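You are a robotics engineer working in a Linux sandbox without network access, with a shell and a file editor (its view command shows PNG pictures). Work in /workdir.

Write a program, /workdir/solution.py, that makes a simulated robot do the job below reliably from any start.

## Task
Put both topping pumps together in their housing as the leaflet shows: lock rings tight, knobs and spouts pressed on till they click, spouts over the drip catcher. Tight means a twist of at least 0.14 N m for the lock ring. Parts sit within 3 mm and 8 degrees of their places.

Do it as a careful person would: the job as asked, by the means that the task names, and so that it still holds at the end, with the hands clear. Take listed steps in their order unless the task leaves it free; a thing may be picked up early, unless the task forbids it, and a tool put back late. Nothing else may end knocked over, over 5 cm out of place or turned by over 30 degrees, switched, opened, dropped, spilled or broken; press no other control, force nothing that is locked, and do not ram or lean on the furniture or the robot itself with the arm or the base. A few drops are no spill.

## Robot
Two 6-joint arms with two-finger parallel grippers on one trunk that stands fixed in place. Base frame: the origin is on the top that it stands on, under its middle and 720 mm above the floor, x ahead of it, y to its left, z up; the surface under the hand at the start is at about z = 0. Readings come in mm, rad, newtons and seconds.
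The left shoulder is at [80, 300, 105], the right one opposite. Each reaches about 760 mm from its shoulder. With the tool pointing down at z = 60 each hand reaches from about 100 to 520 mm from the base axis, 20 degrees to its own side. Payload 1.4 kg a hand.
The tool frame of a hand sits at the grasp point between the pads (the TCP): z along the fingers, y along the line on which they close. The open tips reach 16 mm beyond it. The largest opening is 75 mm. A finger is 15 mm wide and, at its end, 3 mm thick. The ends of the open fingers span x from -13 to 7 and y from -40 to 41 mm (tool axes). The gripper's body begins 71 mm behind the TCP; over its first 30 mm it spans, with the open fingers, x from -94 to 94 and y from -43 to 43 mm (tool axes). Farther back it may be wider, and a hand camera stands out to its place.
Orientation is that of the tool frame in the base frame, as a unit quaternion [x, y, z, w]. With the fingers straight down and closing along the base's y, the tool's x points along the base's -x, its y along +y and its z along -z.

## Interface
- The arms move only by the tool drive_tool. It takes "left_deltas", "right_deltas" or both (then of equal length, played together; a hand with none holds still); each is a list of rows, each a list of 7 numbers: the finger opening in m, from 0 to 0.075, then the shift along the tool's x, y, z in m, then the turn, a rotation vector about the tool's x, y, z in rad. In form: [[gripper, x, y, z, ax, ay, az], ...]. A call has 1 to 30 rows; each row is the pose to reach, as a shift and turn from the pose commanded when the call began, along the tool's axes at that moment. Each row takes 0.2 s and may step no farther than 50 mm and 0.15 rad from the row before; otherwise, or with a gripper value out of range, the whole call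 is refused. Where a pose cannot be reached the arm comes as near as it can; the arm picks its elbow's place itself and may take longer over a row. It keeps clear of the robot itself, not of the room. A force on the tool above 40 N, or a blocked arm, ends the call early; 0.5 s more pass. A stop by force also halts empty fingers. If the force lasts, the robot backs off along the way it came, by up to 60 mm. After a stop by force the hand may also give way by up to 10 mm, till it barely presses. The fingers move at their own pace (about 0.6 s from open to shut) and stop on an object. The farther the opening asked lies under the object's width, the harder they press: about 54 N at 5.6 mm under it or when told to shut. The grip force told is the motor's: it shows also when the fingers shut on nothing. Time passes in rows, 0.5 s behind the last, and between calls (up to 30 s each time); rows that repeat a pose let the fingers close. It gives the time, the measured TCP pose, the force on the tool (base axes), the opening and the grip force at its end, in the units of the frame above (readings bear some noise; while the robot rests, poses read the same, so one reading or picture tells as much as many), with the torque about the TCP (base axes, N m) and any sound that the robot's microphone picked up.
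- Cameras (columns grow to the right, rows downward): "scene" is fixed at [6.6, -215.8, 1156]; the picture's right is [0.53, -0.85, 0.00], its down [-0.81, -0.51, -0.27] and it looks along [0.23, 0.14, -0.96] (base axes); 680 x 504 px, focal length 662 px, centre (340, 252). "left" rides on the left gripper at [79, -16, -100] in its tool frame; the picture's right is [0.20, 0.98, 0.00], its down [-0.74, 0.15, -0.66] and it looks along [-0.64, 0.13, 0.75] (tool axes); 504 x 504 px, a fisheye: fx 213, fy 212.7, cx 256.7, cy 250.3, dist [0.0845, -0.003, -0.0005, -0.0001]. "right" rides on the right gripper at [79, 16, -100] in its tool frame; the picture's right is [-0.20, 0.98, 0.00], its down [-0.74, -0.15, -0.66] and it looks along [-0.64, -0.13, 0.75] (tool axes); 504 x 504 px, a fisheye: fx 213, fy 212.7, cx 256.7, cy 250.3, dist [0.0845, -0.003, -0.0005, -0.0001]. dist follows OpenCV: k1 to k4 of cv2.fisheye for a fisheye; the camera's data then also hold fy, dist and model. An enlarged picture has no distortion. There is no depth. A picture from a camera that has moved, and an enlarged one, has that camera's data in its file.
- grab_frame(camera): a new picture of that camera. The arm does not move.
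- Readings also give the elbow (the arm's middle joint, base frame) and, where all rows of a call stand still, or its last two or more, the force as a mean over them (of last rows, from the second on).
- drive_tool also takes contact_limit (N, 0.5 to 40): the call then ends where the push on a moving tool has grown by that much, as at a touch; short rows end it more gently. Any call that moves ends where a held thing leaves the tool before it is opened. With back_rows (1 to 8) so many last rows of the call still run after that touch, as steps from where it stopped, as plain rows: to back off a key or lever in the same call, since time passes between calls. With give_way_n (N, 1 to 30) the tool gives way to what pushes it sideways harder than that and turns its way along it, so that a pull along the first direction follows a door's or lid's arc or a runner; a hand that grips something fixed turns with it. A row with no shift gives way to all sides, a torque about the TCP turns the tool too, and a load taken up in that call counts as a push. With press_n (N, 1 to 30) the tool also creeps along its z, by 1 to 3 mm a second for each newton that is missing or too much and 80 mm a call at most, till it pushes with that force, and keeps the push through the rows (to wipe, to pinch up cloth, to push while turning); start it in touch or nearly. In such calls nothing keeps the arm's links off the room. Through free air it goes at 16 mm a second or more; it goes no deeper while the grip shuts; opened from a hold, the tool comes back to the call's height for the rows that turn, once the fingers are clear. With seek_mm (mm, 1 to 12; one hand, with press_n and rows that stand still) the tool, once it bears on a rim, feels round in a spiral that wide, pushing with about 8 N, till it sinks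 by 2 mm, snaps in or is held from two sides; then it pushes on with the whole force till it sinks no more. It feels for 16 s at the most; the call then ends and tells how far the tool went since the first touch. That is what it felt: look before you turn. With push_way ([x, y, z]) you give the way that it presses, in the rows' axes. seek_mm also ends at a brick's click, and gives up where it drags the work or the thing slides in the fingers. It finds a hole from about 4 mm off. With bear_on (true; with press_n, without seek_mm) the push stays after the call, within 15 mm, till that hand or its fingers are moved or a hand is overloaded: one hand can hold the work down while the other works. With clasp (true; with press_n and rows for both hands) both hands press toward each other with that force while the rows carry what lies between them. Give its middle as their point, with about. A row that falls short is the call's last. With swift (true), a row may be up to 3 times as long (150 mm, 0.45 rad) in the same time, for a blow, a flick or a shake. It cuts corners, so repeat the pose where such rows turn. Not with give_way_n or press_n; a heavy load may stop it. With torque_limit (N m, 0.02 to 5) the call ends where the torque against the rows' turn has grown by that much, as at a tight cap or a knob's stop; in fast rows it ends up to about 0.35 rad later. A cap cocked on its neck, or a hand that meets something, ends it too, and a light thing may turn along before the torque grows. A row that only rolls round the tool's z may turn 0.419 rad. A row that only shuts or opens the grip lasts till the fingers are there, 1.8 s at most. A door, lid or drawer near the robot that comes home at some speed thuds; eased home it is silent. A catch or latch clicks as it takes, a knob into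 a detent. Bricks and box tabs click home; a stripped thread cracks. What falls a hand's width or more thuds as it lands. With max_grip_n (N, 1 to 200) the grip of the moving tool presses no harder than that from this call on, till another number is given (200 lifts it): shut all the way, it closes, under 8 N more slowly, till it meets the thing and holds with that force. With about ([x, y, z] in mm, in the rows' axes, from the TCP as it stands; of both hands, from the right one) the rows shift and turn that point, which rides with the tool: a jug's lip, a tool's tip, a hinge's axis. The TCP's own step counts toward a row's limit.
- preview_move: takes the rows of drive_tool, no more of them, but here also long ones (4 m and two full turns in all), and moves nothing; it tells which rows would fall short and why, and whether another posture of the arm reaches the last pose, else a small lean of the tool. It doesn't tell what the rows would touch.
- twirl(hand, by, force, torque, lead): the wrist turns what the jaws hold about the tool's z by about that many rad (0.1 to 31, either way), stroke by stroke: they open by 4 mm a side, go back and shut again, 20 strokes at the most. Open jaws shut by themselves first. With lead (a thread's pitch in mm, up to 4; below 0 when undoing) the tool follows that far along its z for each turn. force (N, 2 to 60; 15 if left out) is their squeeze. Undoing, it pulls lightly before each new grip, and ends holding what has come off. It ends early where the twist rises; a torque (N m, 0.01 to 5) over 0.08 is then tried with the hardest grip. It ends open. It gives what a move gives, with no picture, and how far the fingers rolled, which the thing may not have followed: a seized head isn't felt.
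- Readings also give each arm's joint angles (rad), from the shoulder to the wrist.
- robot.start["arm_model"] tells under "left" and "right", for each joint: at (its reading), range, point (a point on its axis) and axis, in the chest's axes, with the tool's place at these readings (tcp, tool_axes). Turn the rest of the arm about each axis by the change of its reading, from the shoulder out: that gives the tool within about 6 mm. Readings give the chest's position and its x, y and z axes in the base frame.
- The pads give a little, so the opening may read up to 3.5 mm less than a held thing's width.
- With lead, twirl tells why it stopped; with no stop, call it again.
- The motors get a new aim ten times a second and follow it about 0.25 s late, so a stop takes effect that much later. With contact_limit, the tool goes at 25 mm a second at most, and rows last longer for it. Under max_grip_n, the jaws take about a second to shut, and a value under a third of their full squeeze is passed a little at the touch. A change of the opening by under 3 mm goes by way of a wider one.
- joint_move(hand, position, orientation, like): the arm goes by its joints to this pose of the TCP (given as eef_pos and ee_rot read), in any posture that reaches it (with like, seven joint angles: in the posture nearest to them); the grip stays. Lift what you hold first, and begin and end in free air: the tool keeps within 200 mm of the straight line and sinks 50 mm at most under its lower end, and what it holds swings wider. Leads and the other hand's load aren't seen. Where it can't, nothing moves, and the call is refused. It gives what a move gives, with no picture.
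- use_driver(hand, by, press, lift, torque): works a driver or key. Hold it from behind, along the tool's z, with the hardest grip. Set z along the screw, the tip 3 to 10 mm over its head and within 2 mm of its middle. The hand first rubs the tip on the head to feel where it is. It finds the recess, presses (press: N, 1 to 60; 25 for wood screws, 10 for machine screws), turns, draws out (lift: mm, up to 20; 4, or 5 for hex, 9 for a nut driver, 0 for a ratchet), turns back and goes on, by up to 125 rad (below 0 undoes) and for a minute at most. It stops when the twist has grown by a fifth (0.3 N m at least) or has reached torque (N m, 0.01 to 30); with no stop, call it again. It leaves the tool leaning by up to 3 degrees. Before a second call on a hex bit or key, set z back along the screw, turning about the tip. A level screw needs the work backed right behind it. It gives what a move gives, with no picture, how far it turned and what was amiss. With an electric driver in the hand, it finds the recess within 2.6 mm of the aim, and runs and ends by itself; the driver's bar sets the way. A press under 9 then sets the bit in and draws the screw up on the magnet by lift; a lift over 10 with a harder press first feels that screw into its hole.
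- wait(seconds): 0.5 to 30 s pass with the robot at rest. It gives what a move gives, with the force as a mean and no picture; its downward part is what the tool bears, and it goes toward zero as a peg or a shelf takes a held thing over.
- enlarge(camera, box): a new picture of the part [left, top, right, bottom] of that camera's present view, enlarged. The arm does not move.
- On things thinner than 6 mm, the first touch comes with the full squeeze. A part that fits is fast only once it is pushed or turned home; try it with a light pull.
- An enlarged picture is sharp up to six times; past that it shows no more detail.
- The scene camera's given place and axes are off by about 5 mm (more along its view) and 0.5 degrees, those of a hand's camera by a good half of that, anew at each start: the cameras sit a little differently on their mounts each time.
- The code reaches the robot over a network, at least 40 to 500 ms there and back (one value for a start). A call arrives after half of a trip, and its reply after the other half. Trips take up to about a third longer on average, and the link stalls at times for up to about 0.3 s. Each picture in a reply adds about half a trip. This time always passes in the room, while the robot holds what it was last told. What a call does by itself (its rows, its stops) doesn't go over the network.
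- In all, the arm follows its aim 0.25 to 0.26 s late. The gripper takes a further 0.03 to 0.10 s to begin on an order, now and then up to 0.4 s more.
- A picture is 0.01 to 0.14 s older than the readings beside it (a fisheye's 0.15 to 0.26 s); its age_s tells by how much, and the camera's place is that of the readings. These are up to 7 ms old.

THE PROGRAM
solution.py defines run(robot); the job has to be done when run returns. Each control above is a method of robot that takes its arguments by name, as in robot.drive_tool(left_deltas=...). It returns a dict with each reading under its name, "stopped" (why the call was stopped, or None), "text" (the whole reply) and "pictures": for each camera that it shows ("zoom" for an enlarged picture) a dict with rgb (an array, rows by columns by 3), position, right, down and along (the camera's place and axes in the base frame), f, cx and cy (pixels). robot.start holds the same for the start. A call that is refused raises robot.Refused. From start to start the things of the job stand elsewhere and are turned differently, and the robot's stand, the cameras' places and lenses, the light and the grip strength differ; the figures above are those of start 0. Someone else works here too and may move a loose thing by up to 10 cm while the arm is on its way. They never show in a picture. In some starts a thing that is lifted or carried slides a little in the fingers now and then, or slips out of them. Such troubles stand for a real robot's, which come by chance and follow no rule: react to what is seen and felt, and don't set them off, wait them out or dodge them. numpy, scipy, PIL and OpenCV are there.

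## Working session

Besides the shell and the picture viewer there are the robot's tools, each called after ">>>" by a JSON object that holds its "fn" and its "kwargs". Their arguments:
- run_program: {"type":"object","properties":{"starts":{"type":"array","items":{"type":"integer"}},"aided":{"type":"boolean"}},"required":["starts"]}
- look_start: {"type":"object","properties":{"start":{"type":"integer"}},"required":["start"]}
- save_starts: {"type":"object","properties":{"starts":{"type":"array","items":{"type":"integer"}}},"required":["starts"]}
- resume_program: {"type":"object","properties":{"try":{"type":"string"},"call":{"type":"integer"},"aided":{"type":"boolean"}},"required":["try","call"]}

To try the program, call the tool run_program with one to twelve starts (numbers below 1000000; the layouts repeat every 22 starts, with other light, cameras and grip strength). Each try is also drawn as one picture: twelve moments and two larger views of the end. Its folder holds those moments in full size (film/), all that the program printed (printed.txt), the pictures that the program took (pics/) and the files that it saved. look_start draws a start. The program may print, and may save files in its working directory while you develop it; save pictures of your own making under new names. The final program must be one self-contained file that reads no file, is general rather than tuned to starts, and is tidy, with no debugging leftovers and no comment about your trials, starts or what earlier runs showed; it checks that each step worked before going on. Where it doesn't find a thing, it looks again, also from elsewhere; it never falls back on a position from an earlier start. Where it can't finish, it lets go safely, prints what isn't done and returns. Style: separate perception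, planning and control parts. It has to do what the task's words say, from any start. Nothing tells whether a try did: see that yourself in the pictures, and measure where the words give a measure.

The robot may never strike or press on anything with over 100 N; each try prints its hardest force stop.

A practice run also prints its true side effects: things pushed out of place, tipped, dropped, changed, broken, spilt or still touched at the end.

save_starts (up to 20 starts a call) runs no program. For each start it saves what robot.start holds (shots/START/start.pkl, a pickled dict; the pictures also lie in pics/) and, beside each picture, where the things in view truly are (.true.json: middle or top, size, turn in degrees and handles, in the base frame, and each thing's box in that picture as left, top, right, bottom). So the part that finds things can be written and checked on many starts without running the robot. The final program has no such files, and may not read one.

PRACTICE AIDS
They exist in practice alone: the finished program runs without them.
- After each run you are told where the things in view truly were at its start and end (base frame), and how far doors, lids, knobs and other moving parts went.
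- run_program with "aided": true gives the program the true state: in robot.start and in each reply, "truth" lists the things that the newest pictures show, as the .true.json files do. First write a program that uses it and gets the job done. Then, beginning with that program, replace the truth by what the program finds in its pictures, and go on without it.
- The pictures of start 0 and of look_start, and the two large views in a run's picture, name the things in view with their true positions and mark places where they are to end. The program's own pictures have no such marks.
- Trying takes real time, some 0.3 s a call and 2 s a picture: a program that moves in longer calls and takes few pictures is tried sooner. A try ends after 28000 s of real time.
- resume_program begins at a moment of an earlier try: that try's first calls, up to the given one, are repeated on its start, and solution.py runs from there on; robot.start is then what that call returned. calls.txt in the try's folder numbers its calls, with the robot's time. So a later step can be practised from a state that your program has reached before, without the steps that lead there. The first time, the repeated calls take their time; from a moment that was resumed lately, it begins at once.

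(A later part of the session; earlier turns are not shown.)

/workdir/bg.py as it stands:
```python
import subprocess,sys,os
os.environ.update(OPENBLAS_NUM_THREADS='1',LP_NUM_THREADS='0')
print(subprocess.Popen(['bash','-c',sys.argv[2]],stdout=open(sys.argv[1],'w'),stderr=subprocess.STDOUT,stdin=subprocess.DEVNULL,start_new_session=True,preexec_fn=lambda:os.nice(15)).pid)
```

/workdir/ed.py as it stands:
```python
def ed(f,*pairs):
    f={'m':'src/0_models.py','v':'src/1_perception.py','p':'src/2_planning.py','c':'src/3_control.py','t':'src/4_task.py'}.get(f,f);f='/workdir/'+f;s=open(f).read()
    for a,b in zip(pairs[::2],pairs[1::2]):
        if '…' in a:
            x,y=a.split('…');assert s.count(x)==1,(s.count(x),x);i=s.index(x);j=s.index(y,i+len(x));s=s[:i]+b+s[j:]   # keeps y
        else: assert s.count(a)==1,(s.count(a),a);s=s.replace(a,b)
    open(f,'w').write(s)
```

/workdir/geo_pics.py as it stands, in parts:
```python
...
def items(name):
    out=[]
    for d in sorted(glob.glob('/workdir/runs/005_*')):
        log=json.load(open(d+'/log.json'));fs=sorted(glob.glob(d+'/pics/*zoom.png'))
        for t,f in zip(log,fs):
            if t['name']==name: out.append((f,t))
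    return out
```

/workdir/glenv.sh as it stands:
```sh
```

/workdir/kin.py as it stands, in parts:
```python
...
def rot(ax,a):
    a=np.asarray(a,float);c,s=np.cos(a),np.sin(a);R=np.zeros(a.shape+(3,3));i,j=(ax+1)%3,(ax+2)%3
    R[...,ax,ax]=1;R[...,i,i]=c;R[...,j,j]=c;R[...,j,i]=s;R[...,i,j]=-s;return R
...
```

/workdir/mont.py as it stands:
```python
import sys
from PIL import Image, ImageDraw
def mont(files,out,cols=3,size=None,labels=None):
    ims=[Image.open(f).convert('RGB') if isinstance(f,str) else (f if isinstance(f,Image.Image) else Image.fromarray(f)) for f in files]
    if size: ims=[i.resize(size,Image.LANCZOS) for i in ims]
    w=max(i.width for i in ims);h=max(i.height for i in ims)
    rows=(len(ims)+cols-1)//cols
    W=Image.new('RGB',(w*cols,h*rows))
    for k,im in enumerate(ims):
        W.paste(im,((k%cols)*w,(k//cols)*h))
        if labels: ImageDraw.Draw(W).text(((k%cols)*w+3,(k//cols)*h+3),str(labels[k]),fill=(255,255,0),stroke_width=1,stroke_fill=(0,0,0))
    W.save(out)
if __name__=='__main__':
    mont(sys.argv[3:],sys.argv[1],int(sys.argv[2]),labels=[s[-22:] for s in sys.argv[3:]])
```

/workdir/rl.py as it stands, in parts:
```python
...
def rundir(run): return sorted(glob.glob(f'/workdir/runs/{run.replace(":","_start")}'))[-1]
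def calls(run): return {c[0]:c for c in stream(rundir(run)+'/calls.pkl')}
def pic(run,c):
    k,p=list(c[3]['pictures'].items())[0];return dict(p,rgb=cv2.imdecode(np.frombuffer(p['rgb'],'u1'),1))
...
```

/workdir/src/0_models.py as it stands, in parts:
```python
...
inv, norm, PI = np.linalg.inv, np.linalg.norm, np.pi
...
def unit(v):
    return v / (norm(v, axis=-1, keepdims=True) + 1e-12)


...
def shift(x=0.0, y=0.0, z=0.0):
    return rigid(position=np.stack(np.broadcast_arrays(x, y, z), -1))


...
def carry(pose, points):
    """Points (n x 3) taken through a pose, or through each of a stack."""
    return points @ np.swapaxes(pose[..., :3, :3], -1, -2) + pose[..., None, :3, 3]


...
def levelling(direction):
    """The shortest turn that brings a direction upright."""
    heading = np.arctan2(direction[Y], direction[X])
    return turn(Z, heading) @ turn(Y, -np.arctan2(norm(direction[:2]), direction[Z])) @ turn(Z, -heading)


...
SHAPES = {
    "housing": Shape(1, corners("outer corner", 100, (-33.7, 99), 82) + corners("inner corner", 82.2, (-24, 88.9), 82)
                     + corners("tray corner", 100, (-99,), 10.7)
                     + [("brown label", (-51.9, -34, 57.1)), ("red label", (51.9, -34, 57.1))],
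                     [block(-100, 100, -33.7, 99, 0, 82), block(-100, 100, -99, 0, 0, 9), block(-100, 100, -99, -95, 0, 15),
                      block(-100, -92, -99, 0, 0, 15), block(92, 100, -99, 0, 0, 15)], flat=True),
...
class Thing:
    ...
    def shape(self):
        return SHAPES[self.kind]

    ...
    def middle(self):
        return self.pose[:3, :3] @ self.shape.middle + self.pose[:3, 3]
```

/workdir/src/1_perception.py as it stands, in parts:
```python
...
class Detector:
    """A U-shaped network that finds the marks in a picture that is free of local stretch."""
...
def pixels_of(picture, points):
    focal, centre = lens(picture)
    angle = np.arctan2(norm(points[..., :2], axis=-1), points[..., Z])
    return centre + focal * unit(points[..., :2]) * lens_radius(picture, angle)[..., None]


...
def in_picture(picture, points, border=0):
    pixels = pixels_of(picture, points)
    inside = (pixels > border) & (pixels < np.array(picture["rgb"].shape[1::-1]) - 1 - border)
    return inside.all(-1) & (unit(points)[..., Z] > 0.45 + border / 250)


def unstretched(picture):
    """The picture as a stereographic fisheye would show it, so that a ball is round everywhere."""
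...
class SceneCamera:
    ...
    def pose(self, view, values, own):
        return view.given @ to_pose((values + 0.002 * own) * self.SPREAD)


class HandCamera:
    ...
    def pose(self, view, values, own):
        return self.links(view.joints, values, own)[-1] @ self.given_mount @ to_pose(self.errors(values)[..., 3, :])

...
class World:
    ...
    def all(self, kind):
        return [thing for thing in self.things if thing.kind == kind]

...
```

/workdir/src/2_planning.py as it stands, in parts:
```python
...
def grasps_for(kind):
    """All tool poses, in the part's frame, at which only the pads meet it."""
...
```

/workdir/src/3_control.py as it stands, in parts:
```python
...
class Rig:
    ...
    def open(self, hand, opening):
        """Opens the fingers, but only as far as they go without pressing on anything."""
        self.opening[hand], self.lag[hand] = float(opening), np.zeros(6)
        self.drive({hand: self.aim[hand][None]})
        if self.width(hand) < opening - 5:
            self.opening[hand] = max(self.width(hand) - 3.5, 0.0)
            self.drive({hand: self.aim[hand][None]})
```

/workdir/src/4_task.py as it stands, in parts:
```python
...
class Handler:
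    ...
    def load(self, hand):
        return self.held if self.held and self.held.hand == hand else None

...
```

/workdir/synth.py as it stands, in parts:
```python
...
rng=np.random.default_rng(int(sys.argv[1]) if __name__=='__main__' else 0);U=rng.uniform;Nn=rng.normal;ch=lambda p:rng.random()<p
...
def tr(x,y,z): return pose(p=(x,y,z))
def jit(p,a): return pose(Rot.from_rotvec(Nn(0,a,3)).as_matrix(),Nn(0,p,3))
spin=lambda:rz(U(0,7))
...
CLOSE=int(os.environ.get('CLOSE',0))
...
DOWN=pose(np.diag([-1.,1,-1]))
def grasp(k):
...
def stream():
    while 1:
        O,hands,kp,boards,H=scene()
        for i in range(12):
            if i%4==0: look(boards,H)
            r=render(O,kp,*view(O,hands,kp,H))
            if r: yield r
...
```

```bash
cd /workdir && cat rl.py | cut -c1-260; grep -n "held\|grasps_for\|CLOSE" synth.py | cut -c1-330
```

```text
"loading of harness runs"
import os;os.environ.setdefault('OPENBLAS_NUM_THREADS','1')
import pickle,glob,numpy as np,cv2,sys
from PIL import Image
def stream(f):
    f=open(f,'rb')
    while 1:
        try: yield pickle.load(f)
        except Exception: return
def rundir(run): return sorted(glob.glob(f'/workdir/runs/{run.replace(":","_start")}'))[-1]
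def calls(run): return {c[0]:c for c in stream(rundir(run)+'/calls.pkl')}
def pic(run,c):
    k,p=list(c[3]['pictures'].items())[0];return dict(p,rgb=cv2.imdecode(np.frombuffer(p['rgb'],'u1'),1))
def draw(p,det,v=None,s=1.4,names=False):
    import sol
    V=sol.View(0,'',p,det,None,None);im=cv2.resize(p['rgb'],None,fx=s,fy=s,interpolation=cv2.INTER_CUBIC);P=lambda p:tuple(np.round(((p+.5)*s-.5)*16).astype(int).tolist())
    for d,x in zip(V.seen,sol.pixels_of(p,V.seen['ray'])):
        cv2.circle(im,P(x),22,(0,255,0) if d['trust']>.5 else(255,160,0),-1,cv2.LINE_AA,4)
        if names: cv2.putText(im,str(d['mark']),tuple((x*s+2).astype(int).tolist()),0,.35,(255,0,0))
    for kind,pose,h,f in v['things'] if v else []:
        X=sol.carry(np.linalg.inv(v['pose'])@pose,sol.SHAPES[kind].marks)
        for x in sol.pixels_of(p,X[sol.in_picture(p,X)]): cv2.circle(im,P(x),64,(255,0,255),1,cv2.LINE_AA,4)
    return im
if __name__=='__main__':
    "rl.py RUN call... [-n names] [-p plain] [-s=scale]"
    import sol;from mont import mont
    run=sys.argv[1];C=calls(run);V={v['call']:v for v in stream(rundir(run)+'/views.pkl')};det=sol.Detector();N=[min(k for k in C if k>=int(a) and C[k][1] in('grab_frame','enlarge')) for a in sys.argv[2:] if a[0]!='-']
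    s=([float(a[3:]) for a in sys.argv if a[:3]=='-s=']+[1.2])[0]
    ims=[cv2.resize(pic(run,C[n])['rgb'],None,fx=s,fy=s,interpolation=cv2.INTER_CUBIC) if '-p' in sys.argv else draw(pic(run,C[n]),det,V.get(n),s,'-n' in sys.argv) for n in N]
    mont(ims,'/tmp/m.png',min(len(ims),2 if len(ims)==4 else 3),labels=N)
83:CLOSE=int(os.environ.get('CLOSE',0))
85:    if CLOSE and k=='spout' and ch(.3): return rot(1,Nn(0,.5))@rot(0,U(-.2,.6))
86:    if CLOSE and k in('spring','plunger') and ch(.25): return rot(0,U(1.1,1.75))@rot(2,U(0,7))
125:            if CLOSE and RAD[k]<40 and ch(.45):
133:        a=str(a);add('base',tr(60,kin.BASE[a][1],0));held=None
137:                k,T=todo[rng.integers(len(todo))];up=U(0,1)*dict(jar=130,body=140,ball=60,spring=100,plunger=70).get(k,50);T=T@tr(0,0,up+dict(ball=100,spring=45).get(k,0))@jit(.3+up*.06,.03);G,w=grasp(k);G=T@G;held=(k,T)
139:                k=str(rng.choice(list(RAD)));T=tr(U(100,450),hy+rng.choice([-1,1])*U(200,500),U(20,180))@spin()@pose(lying(k))@jit(0,.2);G,w=grasp(k);G=T@G;held=(k,T)
141:                k,m,T=O[rng.choice(loose)];held=None;w=U(min(RAD[k]*2+8,70),75);G=pose(p=(T@[*m.c,1])[:3])@spin()@DOWN@jit(0,.35)@tr(Nn(0,6),Nn(0,4),-LU(8,200)-m.rad*.6)
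143:        hi=add(*held) if held else None;w+=U(-1,1);add('palm',G);ci=add('cam'+a,G);add('finger',G@tr(0,w/2,0));add('finger',G@np.diag([1.,-1,1,1])@tr(0,w/2,0))
176:if CLOSE: WK=dict(ball=1.8,spring=2,plunger=1.8,ring=.9,red=.7,brown=.7,spout=.9,body=.25,jar=.08,catcher=.15,housing=.1,teal=.02,blue=.02,leaflet=.02,finger=.15)
177:FISH=.35 if CLOSE else .6
186:        else: d=U(850,2000);el=np.arcsin(U(.5,1));f=d/LU(.45,1.3 if CLOSE else 2.2)
```

```bash
cd /workdir && sed -n 72,215p synth.py | cut -c1-420; ls data | awk -F_ '{print $1}' | sort | uniq -c | tr '\n' ' '; grep -n "glob\|share\|choice" train.py | cut -c1-300
```

```text
MESH['l3']=[mk([(loft([rr(-60-w,-60+w,-w,w,z,8) for z,w in[(45,32),(90,24),(170,22),(220,30)]],1,1),'armwhite'),(box(-92,0,22,45,-25,50),'robot'),(box(-92,0,-45,-22,-25,50),'robot')])]
MESH['l2']=[mk([(loft([rr(-w,w,-w,w,z,8) for z,w in[(50,32),(90,25),(170,25),(215,32)]],1,1),'armwhite'),(cyly(32,-30,30,(0,0,264)),'robot'),(box(-32,32,-32,32,215,260),'robot'),(box(-32,32,-32,32,0,50),'robot'),(cyly(33,-45,45),'robot')])]
MESH['base']=[mk([(rev([(42,3),(38,12),(36,55),(44,58),(44,75)],n=12),'robot'),(loft([rr(-35,35,-100,100,z,6) for z in(0,2)],1,1),'plate')]+[(rev([(3.3,2),(3.3,2.1)],(x,y,0),12),'table') for x in(-20,20) for y in(-90,-50,50,90)])]
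MESH['mast']=[mk([(rev([(52,0),(52,30),(48,32)]),'steel'),(loft([rr(-37,37,-37,37,z,10) for z in(30,50)],1,1),'mast'),(rev([(33,50),(33,70)]),'mast'),(box(-24,24,-24,24,70,100),'robot'),(tube([(0,0,90),(-120,0,700)],19,16,(0,1,0)),'mast')])]
MESH['table']=[mk([(loft([rr(-140,660,-600,600,z,10) for z in(-30,0)],1,1),'table')])]
MESH['junk']=[mk([((box(0,U(5,50),0,U(5,50),0,U(3,40)) if ch(.5) else rev([(r,0),(r*U(.5,1),U(3,50))])),str(rng.choice(['junk','junk','robot','armwhite','mast'])))]) for r in U(3,28,24)]
def rz(a): return pose(rot(2,a))
def tr(x,y,z): return pose(p=(x,y,z))
def jit(p,a): return pose(Rot.from_rotvec(Nn(0,a,3)).as_matrix(),Nn(0,p,3))
spin=lambda:rz(U(0,7))
RAD=dict(ball=10,spring=16,plunger=16,ring=25,red=19,brown=19,spout=36,body=52,jar=55,catcher=75)
CLOSE=int(os.environ.get('CLOSE',0))
def lying(k):
    if CLOSE and k=='spout' and ch(.3): return rot(1,Nn(0,.5))@rot(0,U(-.2,.6))
    if CLOSE and k in('spring','plunger') and ch(.25): return rot(0,U(1.1,1.75))@rot(2,U(0,7))
    if ch(.06): return Rot.random(random_state=rng).as_matrix()
    if k=='spout' and ch(.85): return rot(1,rng.choice([-1,1])*np.radians(92))@jit(0,.05 if ch(.6) else .3)[:3,:3]
    if k in('spring','plunger','body','jar') and ch(.1 if k=='jar' else .3): return rot(0,np.radians(96 if k=='plunger' else 90 if k!='body' else U(55,95)))@rot(2,U(0,7) if k!='jar' else np.pi/2)
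    if k in('red','brown','ring') and ch(.25): return rot(0,np.pi if ch(.7) else 1.05)
    return rot(0,U(.05,.3))@rot(2,U(0,7)) if ch(.2) else np.eye(3)
DOWN=pose(np.diag([-1.,1,-1]))
def grasp(k):
    "tool in the part's frame, and the opening"
    t=pose(rot(1,Nn(0,.25) if ch(.35) else U(-1.6,1.6) if ch(.5) else U(-1,1)));fl=rz(np.pi*rng.integers(2))
    if k=='spout':
        if ch(.5): return tr(0,-U(0,45),48)@fl@DOWN@t,11
        if ch(.5): return tr(0,0,U(15,35))@spin()@DOWN@pose(rot(1,rng.choice([-1,1])*U(.5,1.7))),13
        return tr(0,-U(12,45),48)@pose(rot(1,U(-1.7,1.7)))@fl@DOWN@pose(rot(1,Nn(0,.4))),11
    if k=='jar' and ch(.3): return fl@tr(28,U(-30,30),U(88,100))@rz(np.pi*rng.integers(2))@DOWN@t,2
    p,w,s=dict(ball=((0,0,U(8,17)),15,1),spring=((0,0,U(35,68)),23,1),plunger=((0,0,U(45,82)),9,1),ring=((0,0,U(9,20)),45,1),red=((0,0,U(17,28)),35,1),brown=((0,0,U(17,28)),35,1),
      body=((0,0,U(104,116)),33,1) if ch(.6) else((0,U(-40,10),U(88,97)),61,0),jar=((0,U(-30,30),U(85,102)),57,0),catcher=((U(-30,30),0,U(14,24)),51,0))[k]
    return tr(*p)@(spin() if s else fl@rz(np.pi/2*(k=='catcher')))@DOWN@t@tr(Nn(0,3 if ch(.2) else 1.5),0,-U(0,8)-U(0,14)*ch(.15)),w
def scene():
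    O=[];hands=[]
    def add(k,T): O.append((k,MESH[k][rng.integers(len(MESH[k]))],T));return len(O)-1
    hy=U(-230,190);H=tr(U(180,390),hy,0)@(rz(-np.pi/2+Nn(0,.1)) if ch(.6) else spin());add('table',tr(0,hy,0));add('housing',H);add('leaflet',tr(U(540,600),hy,0)@rz(-np.pi/2+Nn(0,.06)));add('mast',tr(0,0,0))
    boards=[]
    for k,s in(('blue',1),('teal',-1)): T=tr(U(290,340),hy+s*U(235,260),0)@rz(-np.pi/2+Nn(0,.06));add(k,T);boards.append(T)
    used=[(H@[x,y,0,1])[:2].tolist()+[58] for x in(-55,0,55) for y in(-55,0,55)]+[[0,0,55],[60,300,55],[60,-300,55]]+[[570,hy+y,90] for y in(-130,0,130)];todo=[]
    st=rng.integers(0,10)
    for s,kn in((-1,'brown'),(1,'red')):
        n=max(0,st-rng.integers(2));J=H@tr(s*52,32.4,10.6)@jit(.3,.004);B=J@tr(0,16,12)@jit(.3,.004);pz=U(76,100);rn=U(99,112) if ch(.5) else 100.5
        seq=[('jar',J),('body',B),('ball',B@tr(0,0,6)),('spring',B@tr(0,0,pz-70)@spin()),('plunger',B@tr(0,0,pz)@jit(0,.02*(n==5))),('ring',B@tr(0,0,rn)@spin()),(kn,B@tr(0,0,pz+U(70,78))),('spout',B@tr(0,-54.3,91.4+U(0,5)*ch(.3))@rz(Nn(0,.1)))]
        for k,T in seq[:n]: add(k,T)
        if n<8: todo.append(seq[n])
    T=H@tr(0,-67.5,6.2)
    if st>=8 and ch(.5): add('catcher',T)
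    elif st>=7: todo.append(('catcher',T))
    loose=[]
    for k in rng.permutation(['catcher']*2+['jar']*2+['body']*3+['spout']*5+['ball','spring','plunger']*4+['ring']*3+['red','brown']*2):
        k=str(k);m=MESH[k][0];R=rot(2,U(0,7))@lying(k);r=RAD[k] if R[2,2]>.9 or k not in('spring','plunger') else 34
        for t in range(12):
            p=np.array([U(-40,620),hy+U(-560,560)]);u=np.array(used)
            if CLOSE and RAD[k]<40 and ch(.45):
                q=rng.random();b=rng.integers(2)
                if q<.2: a=U(0,7);p=np.array([60,300*(2*b-1)])+(55+r)*U(1,1.2)*np.array([np.cos(a),np.sin(a)])
                else: n_,s_,_=KP[('blue','teal')[b]][rng.integers(4,10)];p=(boards[b]@[*s_,1])[:2]+Nn(0,r*.7+8,2)
            if (np.linalg.norm(u[:,:2]-p,axis=1)>u[:,2]+r-3).all():
                used.append([*p,r]);z=8*any((abs((inv(b)@[*p,0,1])[:2])<(110+r*.3,140+r*.3)).all() for b in boards)-(m.tri.reshape(-1,3)@R[2]).min();loose.append(add(k,pose(R,[*(p-(R@m.c)[:2]),z])));break
    for i in range(rng.integers(5)): add('junk',tr(U(-100,620),hy+U(-560,560),0)@spin())
    for j,a in enumerate(rng.permutation(['left','right'])):
        a=str(a);add('base',tr(60,kin.BASE[a][1],0));held=None
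        for t in range(30):
            mode=rng.random()
            if j==0 and todo and mode<.8:
                k,T=todo[rng.integers(len(todo))];up=U(0,1)*dict(jar=130,body=140,ball=60,spring=100,plunger=70).get(k,50);T=T@tr(0,0,up+dict(ball=100,spring=45).get(k,0))@jit(.3+up*.06,.03);G,w=grasp(k);G=T@G;held=(k,T)
            elif mode<.4:
                k=str(rng.choice(list(RAD)));T=tr(U(100,450),hy+rng.choice([-1,1])*U(200,500),U(20,180))@spin()@pose(lying(k))@jit(0,.2);G,w=grasp(k);G=T@G;held=(k,T)
            else:
                k,m,T=O[rng.choice(loose)];held=None;w=U(min(RAD[k]*2+8,70),75);G=pose(p=(T@[*m.c,1])[:3])@spin()@DOWN@jit(0,.35)@tr(Nn(0,6),Nn(0,4),-LU(8,200)-m.rad*.6)
            if (G@CAM[a])[2,3]>30 and G[2,2]<.15 and all(np.linalg.norm(G[:3,3]-h[1][:3,3])>170 for h in hands): break
        hi=add(*held) if held else None;w+=U(-1,1);add('palm',G);ci=add('cam'+a,G);add('finger',G@tr(0,w/2,0));add('finger',G@np.diag([1.,-1,1,1])@tr(0,w/2,0))
        with np.errstate(all='ignore'): q=kin.ik(a,G)
        if np.isfinite(q).all() and abs(q[3])<2:
            F=kin.frames(a,q);add('l4',F[3]);add('l3',F[2]);add('l2',F[1])
        else:
            T=G@tr(-44,0,-166)@spin()@pose(rot(0,Nn(0,.4)))@tr(0,0,-74);add('l4',T);add('l3',T@pose(rot(1,-U(0,1.5)))@tr(60,0,-245))
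        hands.append((a,G,hi,ci));P=np.array([[0,w/2,5,1],[0,-w/2,5,1],[-40,30,-40,1],[-40,-30,-40,1],[79,0,-100,1],[40,0,-50,1],[-44,0,-90,1]])@G.T
        for i in loose:
            k,m,T=O[i];V=m.tri[:,0]@T[:3,:3].T+T[:3,3]
            if ((P[:,:3]>V.min(0))&(P[:,:3]<V.max(0))).all(1).any(): O[i]=(k,m,tr(0,0,-3000)@T)
    kp=[(i,CLS.index(n),*(T@[*p,1])[:3],r) for i,(k,m,T) in enumerate(O) if T[2,3]>-500 for n,p,r in KPV.get(m,KP.get(k,[]))]
    return O,hands,np.array(kp),boards,H
def look(boards,H):
    col=lambda c,s=.12:np.array(c)*np.exp(Nn(0,s,3))*LU(.8,1.25);g=lambda v:col([v]*3,.015);steel=g(.62);tb=g(LU(.25,.55));blue=col((.02,.11,.62));teal=col((.01,.38,.34),.08);ro=U(.25,.48)
    T=dict(steel=(steel,U(.8,1),ro,U(0,.35)),wire=(g(.7),U(.8,1),U(.2,.4),0),chrome=(g(.65),1,U(.02,.16),0),white=(col((.8,.79,.74),.02),0,U(.3,.6),0),black=(g(LU(.008,.03)),0,U(.35,.6),0),ringblack=(g(LU(.008,.035)),0,U(.3,.55),0),
      red=(col((.62,.015,.015)),0,U(.2,.4),0),brown=(col((.2,.045,.012),.08),0,U(.2,.4),0),blue=(blue,0,U(.45,.8),0),teal=(teal,0,U(.45,.8),0),leaflet=(col((.66,.65,.6),.03),0,.8,0),robot=(g(LU(.006,.04)),0,U(.35,.7),0),
      redlabel=(col((.5,.02,.025)),0,.6,0),brownlabel=(col((.11,.035,.015)),0,.6,0),seam=(steel*LU(.3,2),U(.3,1),ro,0),table=(tb,U(0,.7),U(.4,.7),U(0,.35)),armwhite=(g(.8),0,.4,0),plate=(g(LU(.03,.2)),0,.5,0),mast=(col((.05,.06,.1)),0,.4,0),junk=(col([.25]*3,.8).clip(0,.9),0,.5,0))
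    glUseProgram(PG);glUniform4fv(loc(PG,'A'),20,np.float32([[*T[m][0],T[m][1]] for m in MATS]));glUniform2fv(loc(PG,'B'),20,np.float32([T[m][2:] for m in MATS]))
    G=np.empty((128,128,3),'f4');G[:]=tb*U(.5,1.3)
    for b,c in zip(boards,(blue,teal)): cv2.fillConvexPoly(G,np.int32((np.c_[rr(-110,110,-140,140,0),np.ones(4)]@b.T)[:,:2]*.08+64),(c*U(.8,1.5)).tolist())
    for i in range(14): cv2.circle(G,tuple(rng.integers(20,120,2).tolist()),int(U(1,6)),g(LU(.02,.9)).tolist(),-1)
    tex(4,G*np.float32(U(.55,1.3)));amb=col([1,1,1],.04)*LU(.35,1)
    S=cv2.resize(backdrop(192),(128,128)).astype('f4')/255;S=S*S*U(.3,1.6);y,x=np.mgrid[-1:1:128j,-1:1:128j];w=np.clip((U(.45,.8)-np.hypot(x,y))*8,U(0,.6),1)[...,None];S=(S*(1-w)+w*col((1,.93,.85),.05)*LU(.12,.8)).astype('f4')
    for i in range(rng.integers(3,11)): cv2.ellipse(S,tuple(Nn(64,24,2).astype(int).tolist()),(int(U(2,8)),int(U(1,4))),U(0,180),0,360,(col((1,.95,.88),.06)*LU(2,22)).tolist(),-1)
    tex(3,(S*amb).astype('f4'));glUseProgram(PQ);D=Nn(0,.55,(3,3))+[0,0,1];D/=np.linalg.norm(D,axis=1)[:,None]
    glUniform3fv(loc(PQ,'LD'),3,D.astype('f4'));glUniform3fv(loc(PQ,'LC'),3,np.float32([col((1,.97,.92),.05)*LU(.03,.7) for i in range(3)]));glUniform3f(loc(PQ,'amb'),*amb);glUniform4f(loc(PQ,'probe'),*(H[:2,3]+Nn(0,80,2)),U(100,300),U(.5,1) if ch(.75) else U(0,.5))
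def backdrop(n):
    b=[np.rot90(BG[i],rng.integers(4)) for i in rng.integers(len(BG),size=4)]
    return cv2.resize(np.ascontiguousarray(b[0]) if ch(.3) else np.vstack([np.hstack(b[:2]),np.hstack(b[2:])]),(n,n))
SZ=192;TG={n:(glr.Target(n,n,3),glr.Target(n,n)) for n in(192,256)};EV=glGenVertexArrays(1)
def aim(o,p):
    z=(p-o)/np.linalg.norm(p-o);x=np.cross(z,Nn(size=3));x/=np.linalg.norm(x);return pose(np.c_[x,np.cross(z,x),z],o)
WK=dict(ball=2.5,spring=1.2,plunger=1.2,ring=1,red=.8,brown=.8,spout=.6,body=.5,jar=.3,catcher=.4,housing=.6,teal=.12,blue=.12,leaflet=.25,finger=.5)
if CLOSE: WK=dict(ball=1.8,spring=2,plunger=1.8,ring=.9,red=.7,brown=.7,spout=.9,body=.25,jar=.08,catcher=.15,housing=.1,teal=.02,blue=.02,leaflet=.02,finger=.15)
FISH=.35 if CLOSE else .6
def view(O,hands,kp,H):
    w=np.array([WK[O[int(i)][0]] for i in kp[:,0]])*np.where((np.linalg.norm(kp[:,2:4]-H[:2,3],axis=1)<130)&(kp[:,4]>100),3,1);skip=-1
    if ch(.36):
        a,G,hi,skip=hands[rng.integers(2)];C=G@CAM[a]@jit(2,.01);o=C[:3,3];X=(kp[:,2:5]-o)@C[:3,:3];d=np.linalg.norm(X,axis=1);w=w*(X[:,2]>.55*d)*(X[:,1]<.35*d)/d**3*np.where(kp[:,0]==hi,3,1)+1e-15
        p=kp[rng.choice(len(kp),p=w/w.sum()),2:5];d=np.linalg.norm(p-o);f=U(200,270) if ch(FISH) else max(210,d/LU(.4,1))
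    else:
        p=kp[rng.choice(len(kp),p=w/w.sum()),2:5]
        if ch(.6): d=LU(160,600);el=np.arcsin(U(.1,1));f=U(200,270) if ch(FISH) else max(210,d/LU(.42,1.1))
        else: d=U(850,2000);el=np.arcsin(U(.5,1));f=d/LU(.45,1.3 if CLOSE else 2.2)
        az=U(0,7);o=p+d*np.array([np.cos(az)*np.cos(el),np.sin(az)*np.cos(el),np.sin(el)])
    C=aim(o,p);return aim(o,p+C[:3,:2]@U(-60,60,2)*d/f),f,skip
GY,GX=np.mgrid[:SZ,:SZ].astype('f4')-(SZ-1)/2
def render(O,kp,C,f,skip):
    fish=f<400;n=256 if fish or ch(.4) else 192;r=SZ/2/f;k=2*r/(1-r*r/2) if fish else 2*r;fp=n/k;A,B=TG[n];Ci=inv(C)
    A.use();glUseProgram(PG);glUniformMatrix4fv(loc(PG,'VP'),1,True,(glr.proj(fp,n/2,n/2,n,n)@Ci).astype('f4'))
    c=np.array([T[:3,:3]@m.c+T[:3,3] for _,m,T in O])@Ci[:3,:3].T+Ci[:3,3]
    for i in np.argsort(c[:,2]+1e4*(np.arange(len(O))==0)):
        _,m,T=O[i]
        if i==skip or (abs(c[i,:2]).max()-c[i,2]*k/2)/np.hypot(1,k/2)>m.rad: continue
        glUniformMatrix4fv(loc(PG,'M'),1,True,T.astype('f4'));glUniform1f(loc(PG,'id'),i+1);m.draw()
    B.use();glUseProgram(PQ)
    for i in range(3): glActiveTexture(GL_TEXTURE0+i);glBindTexture(GL_TEXTURE_2D,A.tex[i])
    glUniformMatrix4fv(loc(PQ,'C'),1,True,C.astype('f4'));glUniform2f(loc(PQ,'k'),k,U(0,7));glUniform4f(loc(PQ,'ao'),LU(18,110),U(.25,1.1),6.28,rng.choice([1,1,2]));glBindVertexArray(EV);glDrawArrays(GL_TRIANGLES,0,3)
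    im=B.read();ids=A.read(0)[...,3];g=A.read(1);D=np.ascontiguousarray(g[...,3]);L=[]
    X=kp[:,2:5]@Ci[:3,:3].T+Ci[:3,3];d=np.linalg.norm(X,axis=1);up=fp*X[:,:2]/X[:,2:]+(n-1)/2;uo=(2*f*X[:,:2]/(d+X[:,2])[:,None] if fish else f*X[:,:2]/X[:,2:])+(SZ-1)/2
    for j in np.nonzero((X[:,2]>25)&(abs(uo-(SZ-1)/2)<SZ/2+3).all(1))[0]:
        rho=kp[j,5];s=X[j,2]/fp;a,b=np.clip(up[j]-rho/s*1.2,0,n).astype(int),np.clip(up[j]+rho/s*1.2+2,0,n).astype(int);y,x=np.nonzero(ids[a[1]:b[1],a[0]:b[0]]==kp[j,0]+1);y+=a[1];x+=a[0];z=D[y,x]
        v=(((x-(n-1)/2)*z/fp-X[j,0])**2+((y-(n-1)/2)*z/fp-X[j,1])**2+(z-X[j,2])**2<rho*rho).sum()*s*s/(np.pi*rho*rho);sc=(d[j]+X[j,2])/2/f if fish else X[j,2]/f
        if v>.025 and sc<5: L.append((kp[j,1],*uo[j],sc,v>.09 and sc<2.8))
    if not any(l[4] for l in L) and ch(.9): return
    ao=cv2.bilateralFilter(np.ascontiguousarray(im[...,3]),5,.35,3) if ch(.5) else cv2.GaussianBlur(np.ascontiguousarray(im[...,3]),(0,0),U(.8,2))
    ao=ao*np.exp(cv2.resize(Nn(0,U(0,.22),(rng.integers(2,7),)*2).astype('f4'),(n,n),interpolation=cv2.INTER_CUBIC))
    if ch(.6):
        e=np.zeros((n,n),'f4');N=g[...,:3];e[1:,1:]=(np.einsum('ijk,ijk->ij',N[1:,1:],N[:-1,:-1])<.6)&(ids[1:,1:]==ids[:-1,:-1]);ao*=np.exp(e*(rng.random((n,n),'f4')<U(.2,.8))*np.float32(U(-.7,.7)))
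    im=cv2.cvtColor(im,cv2.COLOR_RGBA2RGB)*cv2.merge([ao]*3);fg=ids>0
    if fg.mean()<.05: return
    im*=np.float32(LU(.45,1.7)/(.35**.35*(im[::4,::4][fg[::4,::4]].mean()+.03)**.65)*.42)
    im=cv2.max(im,1e-5);im=im*(2.51*im+.03)/(im*(2.43*im+.59)+.14) if ch(.6) else im*1.25/(1+.3*im)
      1 log11       4 r011       4 r012       4 r013       1 r014       4 r016       4 r017       4 r018      12 r019       4 r020       4 r021       8 r023       8 r024      69 s11      80 s901       1 val.pkl 1:import os,sys,time,glob,pickle,mmap,numpy as np,cv2,nn
15:            fs=glob.glob(pat)
23:        c=L[rng.choice(len(L),p=w/w.sum()),1:3]+U(-70,70,2) if w.sum() and U()<.8 else U(0,1,2)*hw;c=np.clip(c,96,hw-96).round();t=96-A@c
49:S=source('data/s*.pkl');R=source('data/r*.pkl');loc=Wt.copy();net=nn.Net(loc);t0=tl=time.time();it=0;acc=0;upd=np.zeros(nn.NP,'f4');UP=nn.split(upd);gn=None;opt=[Soap(np.vstack(p)) for p in UP];shared=Soap(np.zeros((97,4),'f4'))
61:        if i==len(UP)-1: u=.5*u+.5*np.tile(shared(G.reshape(97,-1,4).sum(1)),nn.K)
```

```bash
cd /workdir && cat > e.py <<'E'
from ed import ed
ed('synth.py','''    t=pose(rot(1,Nn(0,.25) if ch(.35)''','''    if CLOSE>1 and k!='ball' and ch(.7):
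        import sol;g=sol.grasps_for(k+' knob'*(k in('red','brown')));p=np.exp(-g['cost']/(9 if k=='plunger' else 2));g=g[rng.choice(len(g),p=p/p.sum())]
        return g['pose']@tr(0,0,8)@jit(0,.03+.2*ch(.2))@pose(rot(1,Nn(0,.2)))@tr(Nn(0,1.5),0,Nn(-8,1.5)),g['width']-1
    t=pose(rot(1,Nn(0,.25) if ch(.35)''',
'''            if j==0 and todo and mode<.8:''','''            if CLOSE>1 and ch(.5):
                k=str(rng.choice(['ball','spring','plunger','plunger','ring','red','brown','spout','spout']));g,w=grasp(k);G=tr(U(150,450),hy+U(-300,300),U(130,380))@spin()@pose(rot(1,U(0,1.7)))@spin()@DOWN;held=(k,G@inv(g))
            elif j==0 and todo and mode<.8:''',
'''(kp[:,4]>100),3,1);skip=-1''','''(kp[:,4]>100),3,1);skip=-1
    if CLOSE>1: w=w*np.where(np.isin(kp[:,0],[h[2] or -1 for h in hands]),6,1)''')
E
python3 e.py; tail -8 synth.py | cut -c1-300; (. ./glenv.sh; python3 bg.py synth.log 'CLOSE=2 python3 synth.py 902 25'); cat > t_tmp.py <<'E'
from rl import *
import sol,harness,time
from sol import *
from mont import mont
np.set_printoptions(suppress=True,precision=2,linewidth=200)
run='025:165';C=calls(run);V={v['call']:v for v in stream(rundir(run)+'/views.pkl')};det=Detector()
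T=[T for k,T,h,f in V[361]['things'] if k=='plunger' and not f][0];p=carry(T,SHAPES['plunger'].marks)[1];mid=carry(T,SHAPES['plunger'].middle[None])[0]-[2.3,14.3,1.1];print(p,mid,norm(mid-p))
z=unit(mid-p);T2=shift(*p)@inv(levelling(z))@shift(z=-11.8);print(repr(T2))
ims=[];N=[]
for n,v in V.items():
    if n>363 or C[n][1]=='start': continue
    P=pic(run,C[n]);x=carry(inv(v['pose'])@T2,SHAPES['plunger'].marks)
    if in_picture(P,x,5).all():
        u=pixels_of(P,x)
        if norm(u[0]-u[1])>45:
            r=norm(u[0]-u[1])*.8;s=100/r;M=np.c_[np.eye(2)*s,100-u.mean(0)*s];im=cv2.warpAffine(P['rgb'],M,(200,200),flags=cv2.INTER_CUBIC)
            for a in u: cv2.circle(im,tuple((M@[*a,1]).round().astype(int).tolist()),3,(255,0,255))
            ims.append(im);N.append(n)
print(len(ims));mont(ims[-21:],'/tmp/m.png',7,labels=N[-21:])
E
python3 t_tmp.py
```

```text
if __name__=='__main__':
    n=int(sys.argv[2]);S=stream();t=time.time()
    if n<100:
        from mont import mont
        R=[next(S) for i in range(n*3)];print((time.time()-t)/n/3);mont([draw(*r,1.5) for r in R[::3]],'/tmp/m.png',6)
    else:
        for b in range(n//1000):
            R=[next(S) for i in range(1000)];pickle.dump([(cv2.imencode('.jpg',im[...,::-1],[cv2.IMWRITE_JPEG_QUALITY,95,cv2.IMWRITE_JPEG_SAMPLING_FACTOR,cv2.IMWRITE_JPEG_SAMPLING_FACTOR_444])[1].tobytes(),L) for im,L in R],open(f'/workdir/data/s{sys.argv[1]}_{b}.pkl','wb'));print(b,time.time()-t,fl
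14012
[ 146.06 -289.58   13.71] [ 117.5  -289.39    9.11] 28.92864358696896
array([[  -0.16,    0.01,   -0.99,  157.71],
       [   0.01,    1.  ,    0.01, -289.66],
       [   0.99,   -0.01,   -0.16,   15.58],
       [   0.  ,    0.  ,    0.  ,    1.  ]])
19
```

View /tmp/m.png

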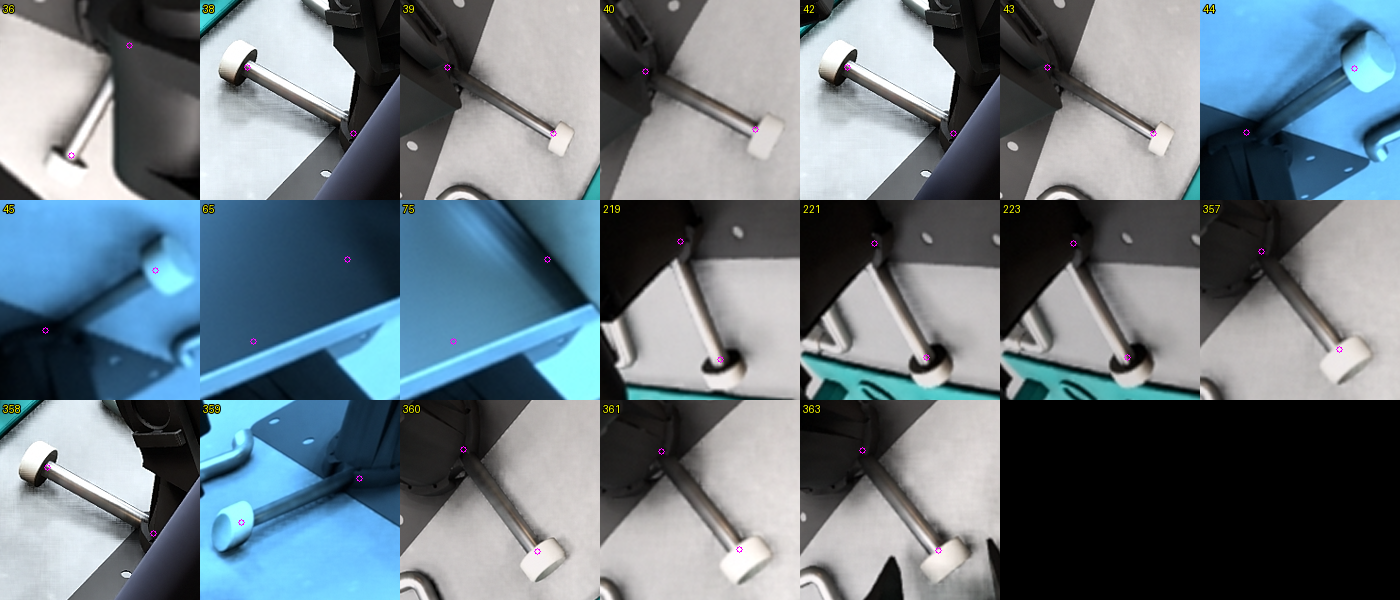

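```bash
cd /workdir && cat > handlabel.py <<'E'
"labels one known part in earlier runs, by its pose relative to the housing"
from rl import *
import sol
from sol import *
from mont import mont
def housing(v): return [T for k,T,h,f in v['things'] if k=='housing'][0]
def views(run): return {v['call']:v for v in stream(rundir(run)+'/views.pkl')}
a=np.radians(184);z=np.array([np.cos(a),np.sin(a),-.105]);REL=inv(housing(views('025:165')[361]))@shift(146.3,-289.8,12.5)@inv(levelling(unit(z)))@shift(z=-11.8);S=SHAPES['plunger']
ims=[];N=[];out=[]
for run,upto in(('025:165',363),('023:143',2000)):
    C=calls(run)
    for n,v in views(run).items():
        if n>upto or n not in C or C[n][1]=='start' or v['n']<8: continue
        P=unstretched(pic(run,C[n]));x=carry(inv(v['pose'])@housing(v)@REL,S.marks)
        if not in_picture(pic(run,C[n]),x,5).all(): continue
        u=pixels_of(P,x);sc=(norm(x,axis=1)+x[:,2])/2/P['f'];hw=np.array(P['rgb'].shape[1::-1]);c=pixels_of(P,carry(inv(v['pose'])@housing(v)@REL,np.array([[0,0,6.]])))[0].astype(int);r=int(16/sc[1])+1
        patch=P['rgb'][max(0,c[1]-r):c[1]+r,max(0,c[0]-r):c[0]+r].max(2)
        if sc.max()>2 or hw.min()<240 or np.percentile(patch,35)<110: continue
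        r=norm(u[0]-u[1])*.8;s=60/r;M=np.c_[np.eye(2)*s,60-u.mean(0)*s];im=cv2.warpAffine(P['rgb'],M,(120,120),flags=cv2.INTER_CUBIC)
        for b in u: cv2.circle(im,tuple((M@[*b,1]).round().astype(int).tolist()),2,(255,0,255))
        ims.append(im);N.append(n);c=np.clip(u.mean(0)-120,0,hw-240).astype(int)
        L=np.float32([(m,*(p-c),s,1) for m,p,s in zip(S.mark_ids,u,sc)]+[(m,120,120,1,-60) for m in range(len(MARKS)) if m not in S.mark_ids])
        out.append((cv2.imencode('.jpg',np.ascontiguousarray(P['rgb'][c[1]:c[1]+240,c[0]:c[0]+240,::-1]),[cv2.IMWRITE_JPEG_QUALITY,95,cv2.IMWRITE_JPEG_SAMPLING_FACTOR,cv2.IMWRITE_JPEG_SAMPLING_FACTOR_444])[1].tobytes(),L))
print(len(out));mont(ims[:84],'/tmp/m.png',12,labels=list(range(len(N)))[:84]);pickle.dump(out,open('/tmp/hand.pkl','wb'))
E
python3 handlabel.py
```

```text
162
```

View /tmp/m.png

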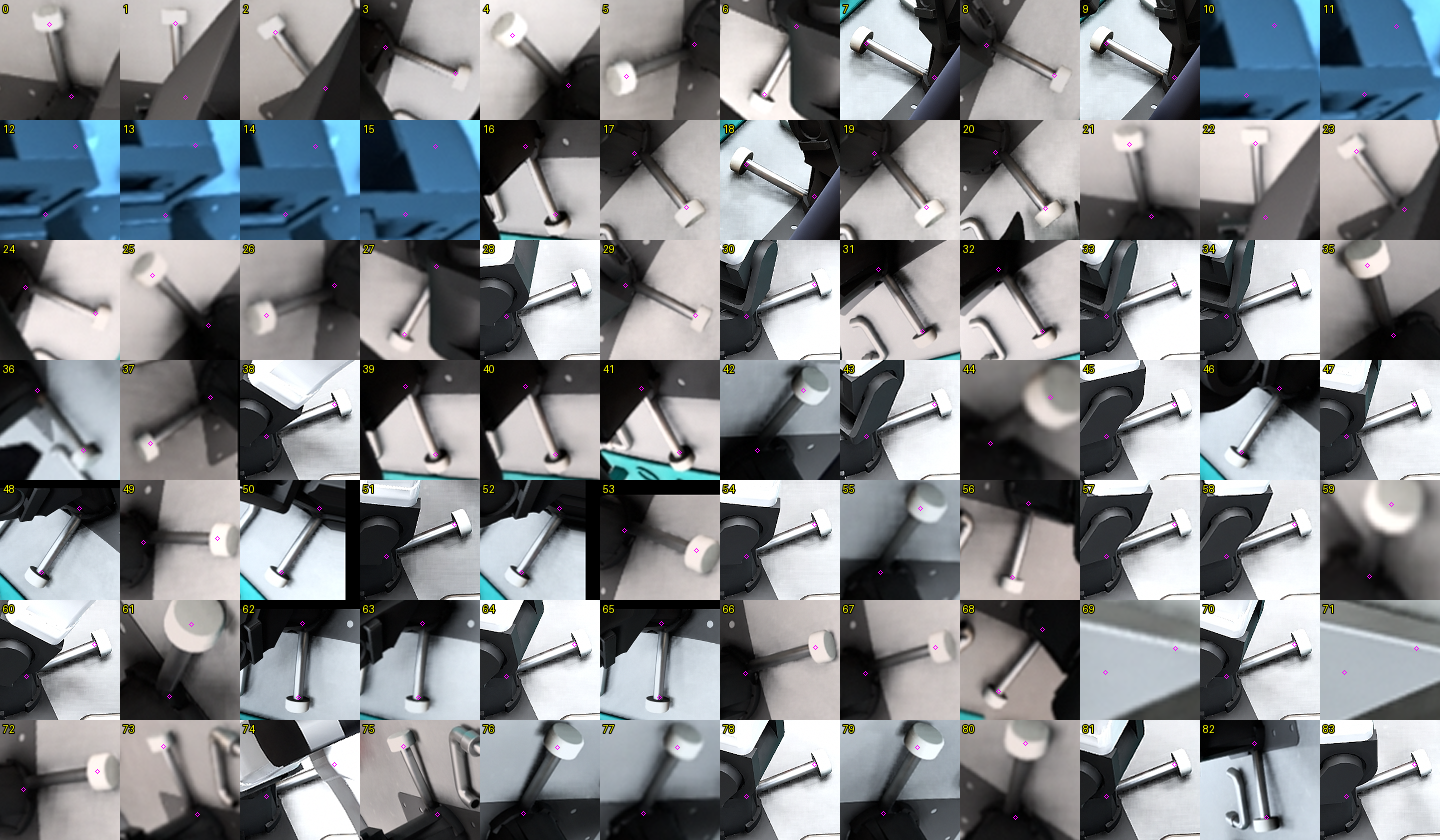

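```bash
cd /workdir && python3 -c "
import pickle
o=pickle.load(open('/tmp/hand.pkl','rb'));o=[x for i,x in enumerate(o[:84]) if i not in(1,10,11,12,13,14,15,22,69,71,74,34,43,45,54,57,58,64,78,81)];pickle.dump(o*4,open('data/r900_hand.pkl','wb'));print(len(o))"
sed -n 8,20p train.py | cut -c1-260; cat synth.log; free -m | head -2; grep "SETBACK\|plan <spout\|plan None\|plan _" runs/025_start173/log.txt | cut -c1-200
```

```text
64
for i in range(1,nproc):
    if os.fork()==0: me=i;break
rng=np.random.default_rng();U=rng.uniform;NOISE=rng.normal(size=(400,400,3)).astype('f4');NOISE=NOISE*.7+NOISE[...,:1]*.5
def source(pat):
    pool=[]
    while 1:
        while len(pool)<5000:
            fs=glob.glob(pat)
            try: d=pickle.load(open(fs[rng.integers(len(fs))],'rb'));pool+=[d[i] for i in rng.permutation(len(d))[:max(1,len(d)//3)]]
            except Exception: pass
        i=rng.integers(len(pool));pool[i],pool[-1]=pool[-1],pool[i];j,L=pool.pop();yield cv2.cvtColor(cv2.imdecode(np.frombuffer(j,'u1'),1),cv2.COLOR_BGR2RGB),L.copy()
AUG=float(os.environ.get('AUG',1))
def aug(im,L,real=False):
0.04925148328145345
               total        used        free      shared  buff/cache   available
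Mem:            3984        1139         833          15        2278        2845
 179  243.9    SETBACK the arm fell short
 186  251.9    SETBACK the arm fell short
 366  467.1    SETBACK the arm fell short
 565  843.7  plan <spout left from [458. -32.  29.] to [425.  40. 338.] w17.0 g[10.6  0.  25.3] gz[-1.   0.  -0.3] tilt 31/51> 6.6s
 571  859.2    SETBACK the spout doesn't lie as planned
 571  859.2  plan <spout left from [521. -37.  42.] to [363.  -5. 288.] w17.0 g[ 7.8  4.5 22.5] gz[-0.9 -0.5 -0. ] tilt 25/39> 5.6s
 582  881.6   SETBACK the fingers missed the spout
 582  881.6  plan <spout left from [524. -33.  33.] to [239.  -8. 356.] w17.0 g[ 6.1  6.1 20.2] gz[-0.7 -0.7  0.3] tilt 35/65> 6.3s
 588  897.0    SETBACK the spout doesn't lie as planned
 588  897.0  plan <spout left from [ 208. -308.    9.] to [275.  87. 302.] w17.0 g[ 8.8 -0.  13.7] gz[-0.7  0.   0.7] tilt 40/68> 8.1s
 611  944.2  plan <spout right from [269.  51. 324.] to [ 349. -238.  117.] w10.9 g[ -2.7 -20.3  59. ] gz[ 0.2  0.2 -1. ] tilt 95/17> 2.2s
 630  967.5  plan _ 22.5s
 635  993.3  SETBACK no grasp was found
 635  993.3  plan _ 22.8s
 640 1021.4  SETBACK no grasp was found
 640 1021.4  plan _ 24.0s
 645 1049.6  SETBACK no grasp was found
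 645 1049.6  plan _ 24.2s
 650 1078.3  SETBACK no grasp was found
 650 1078.3  plan _ 23.8s
 655 1109.5  SETBACK no grasp was found
 655 1109.5  plan <spout right from [463. -35.  20.] to [ 451. -224.  117.] w12.0 g[ -0.5 -18.7  50.1] gz[ 0.2  0.3 -0.9] tilt 34/24> 2.2s
 665 1124.3    SETBACK the spout wasn't seen where it had been
 665 1124.3  plan <spout right from [462. -35.  19.] to [ 451. -224.  117.] w12.0 g[ -0.5 -18.7  50.1] gz[ 0.2  0.3 -0.9] tilt 36/24> 2.1s
```

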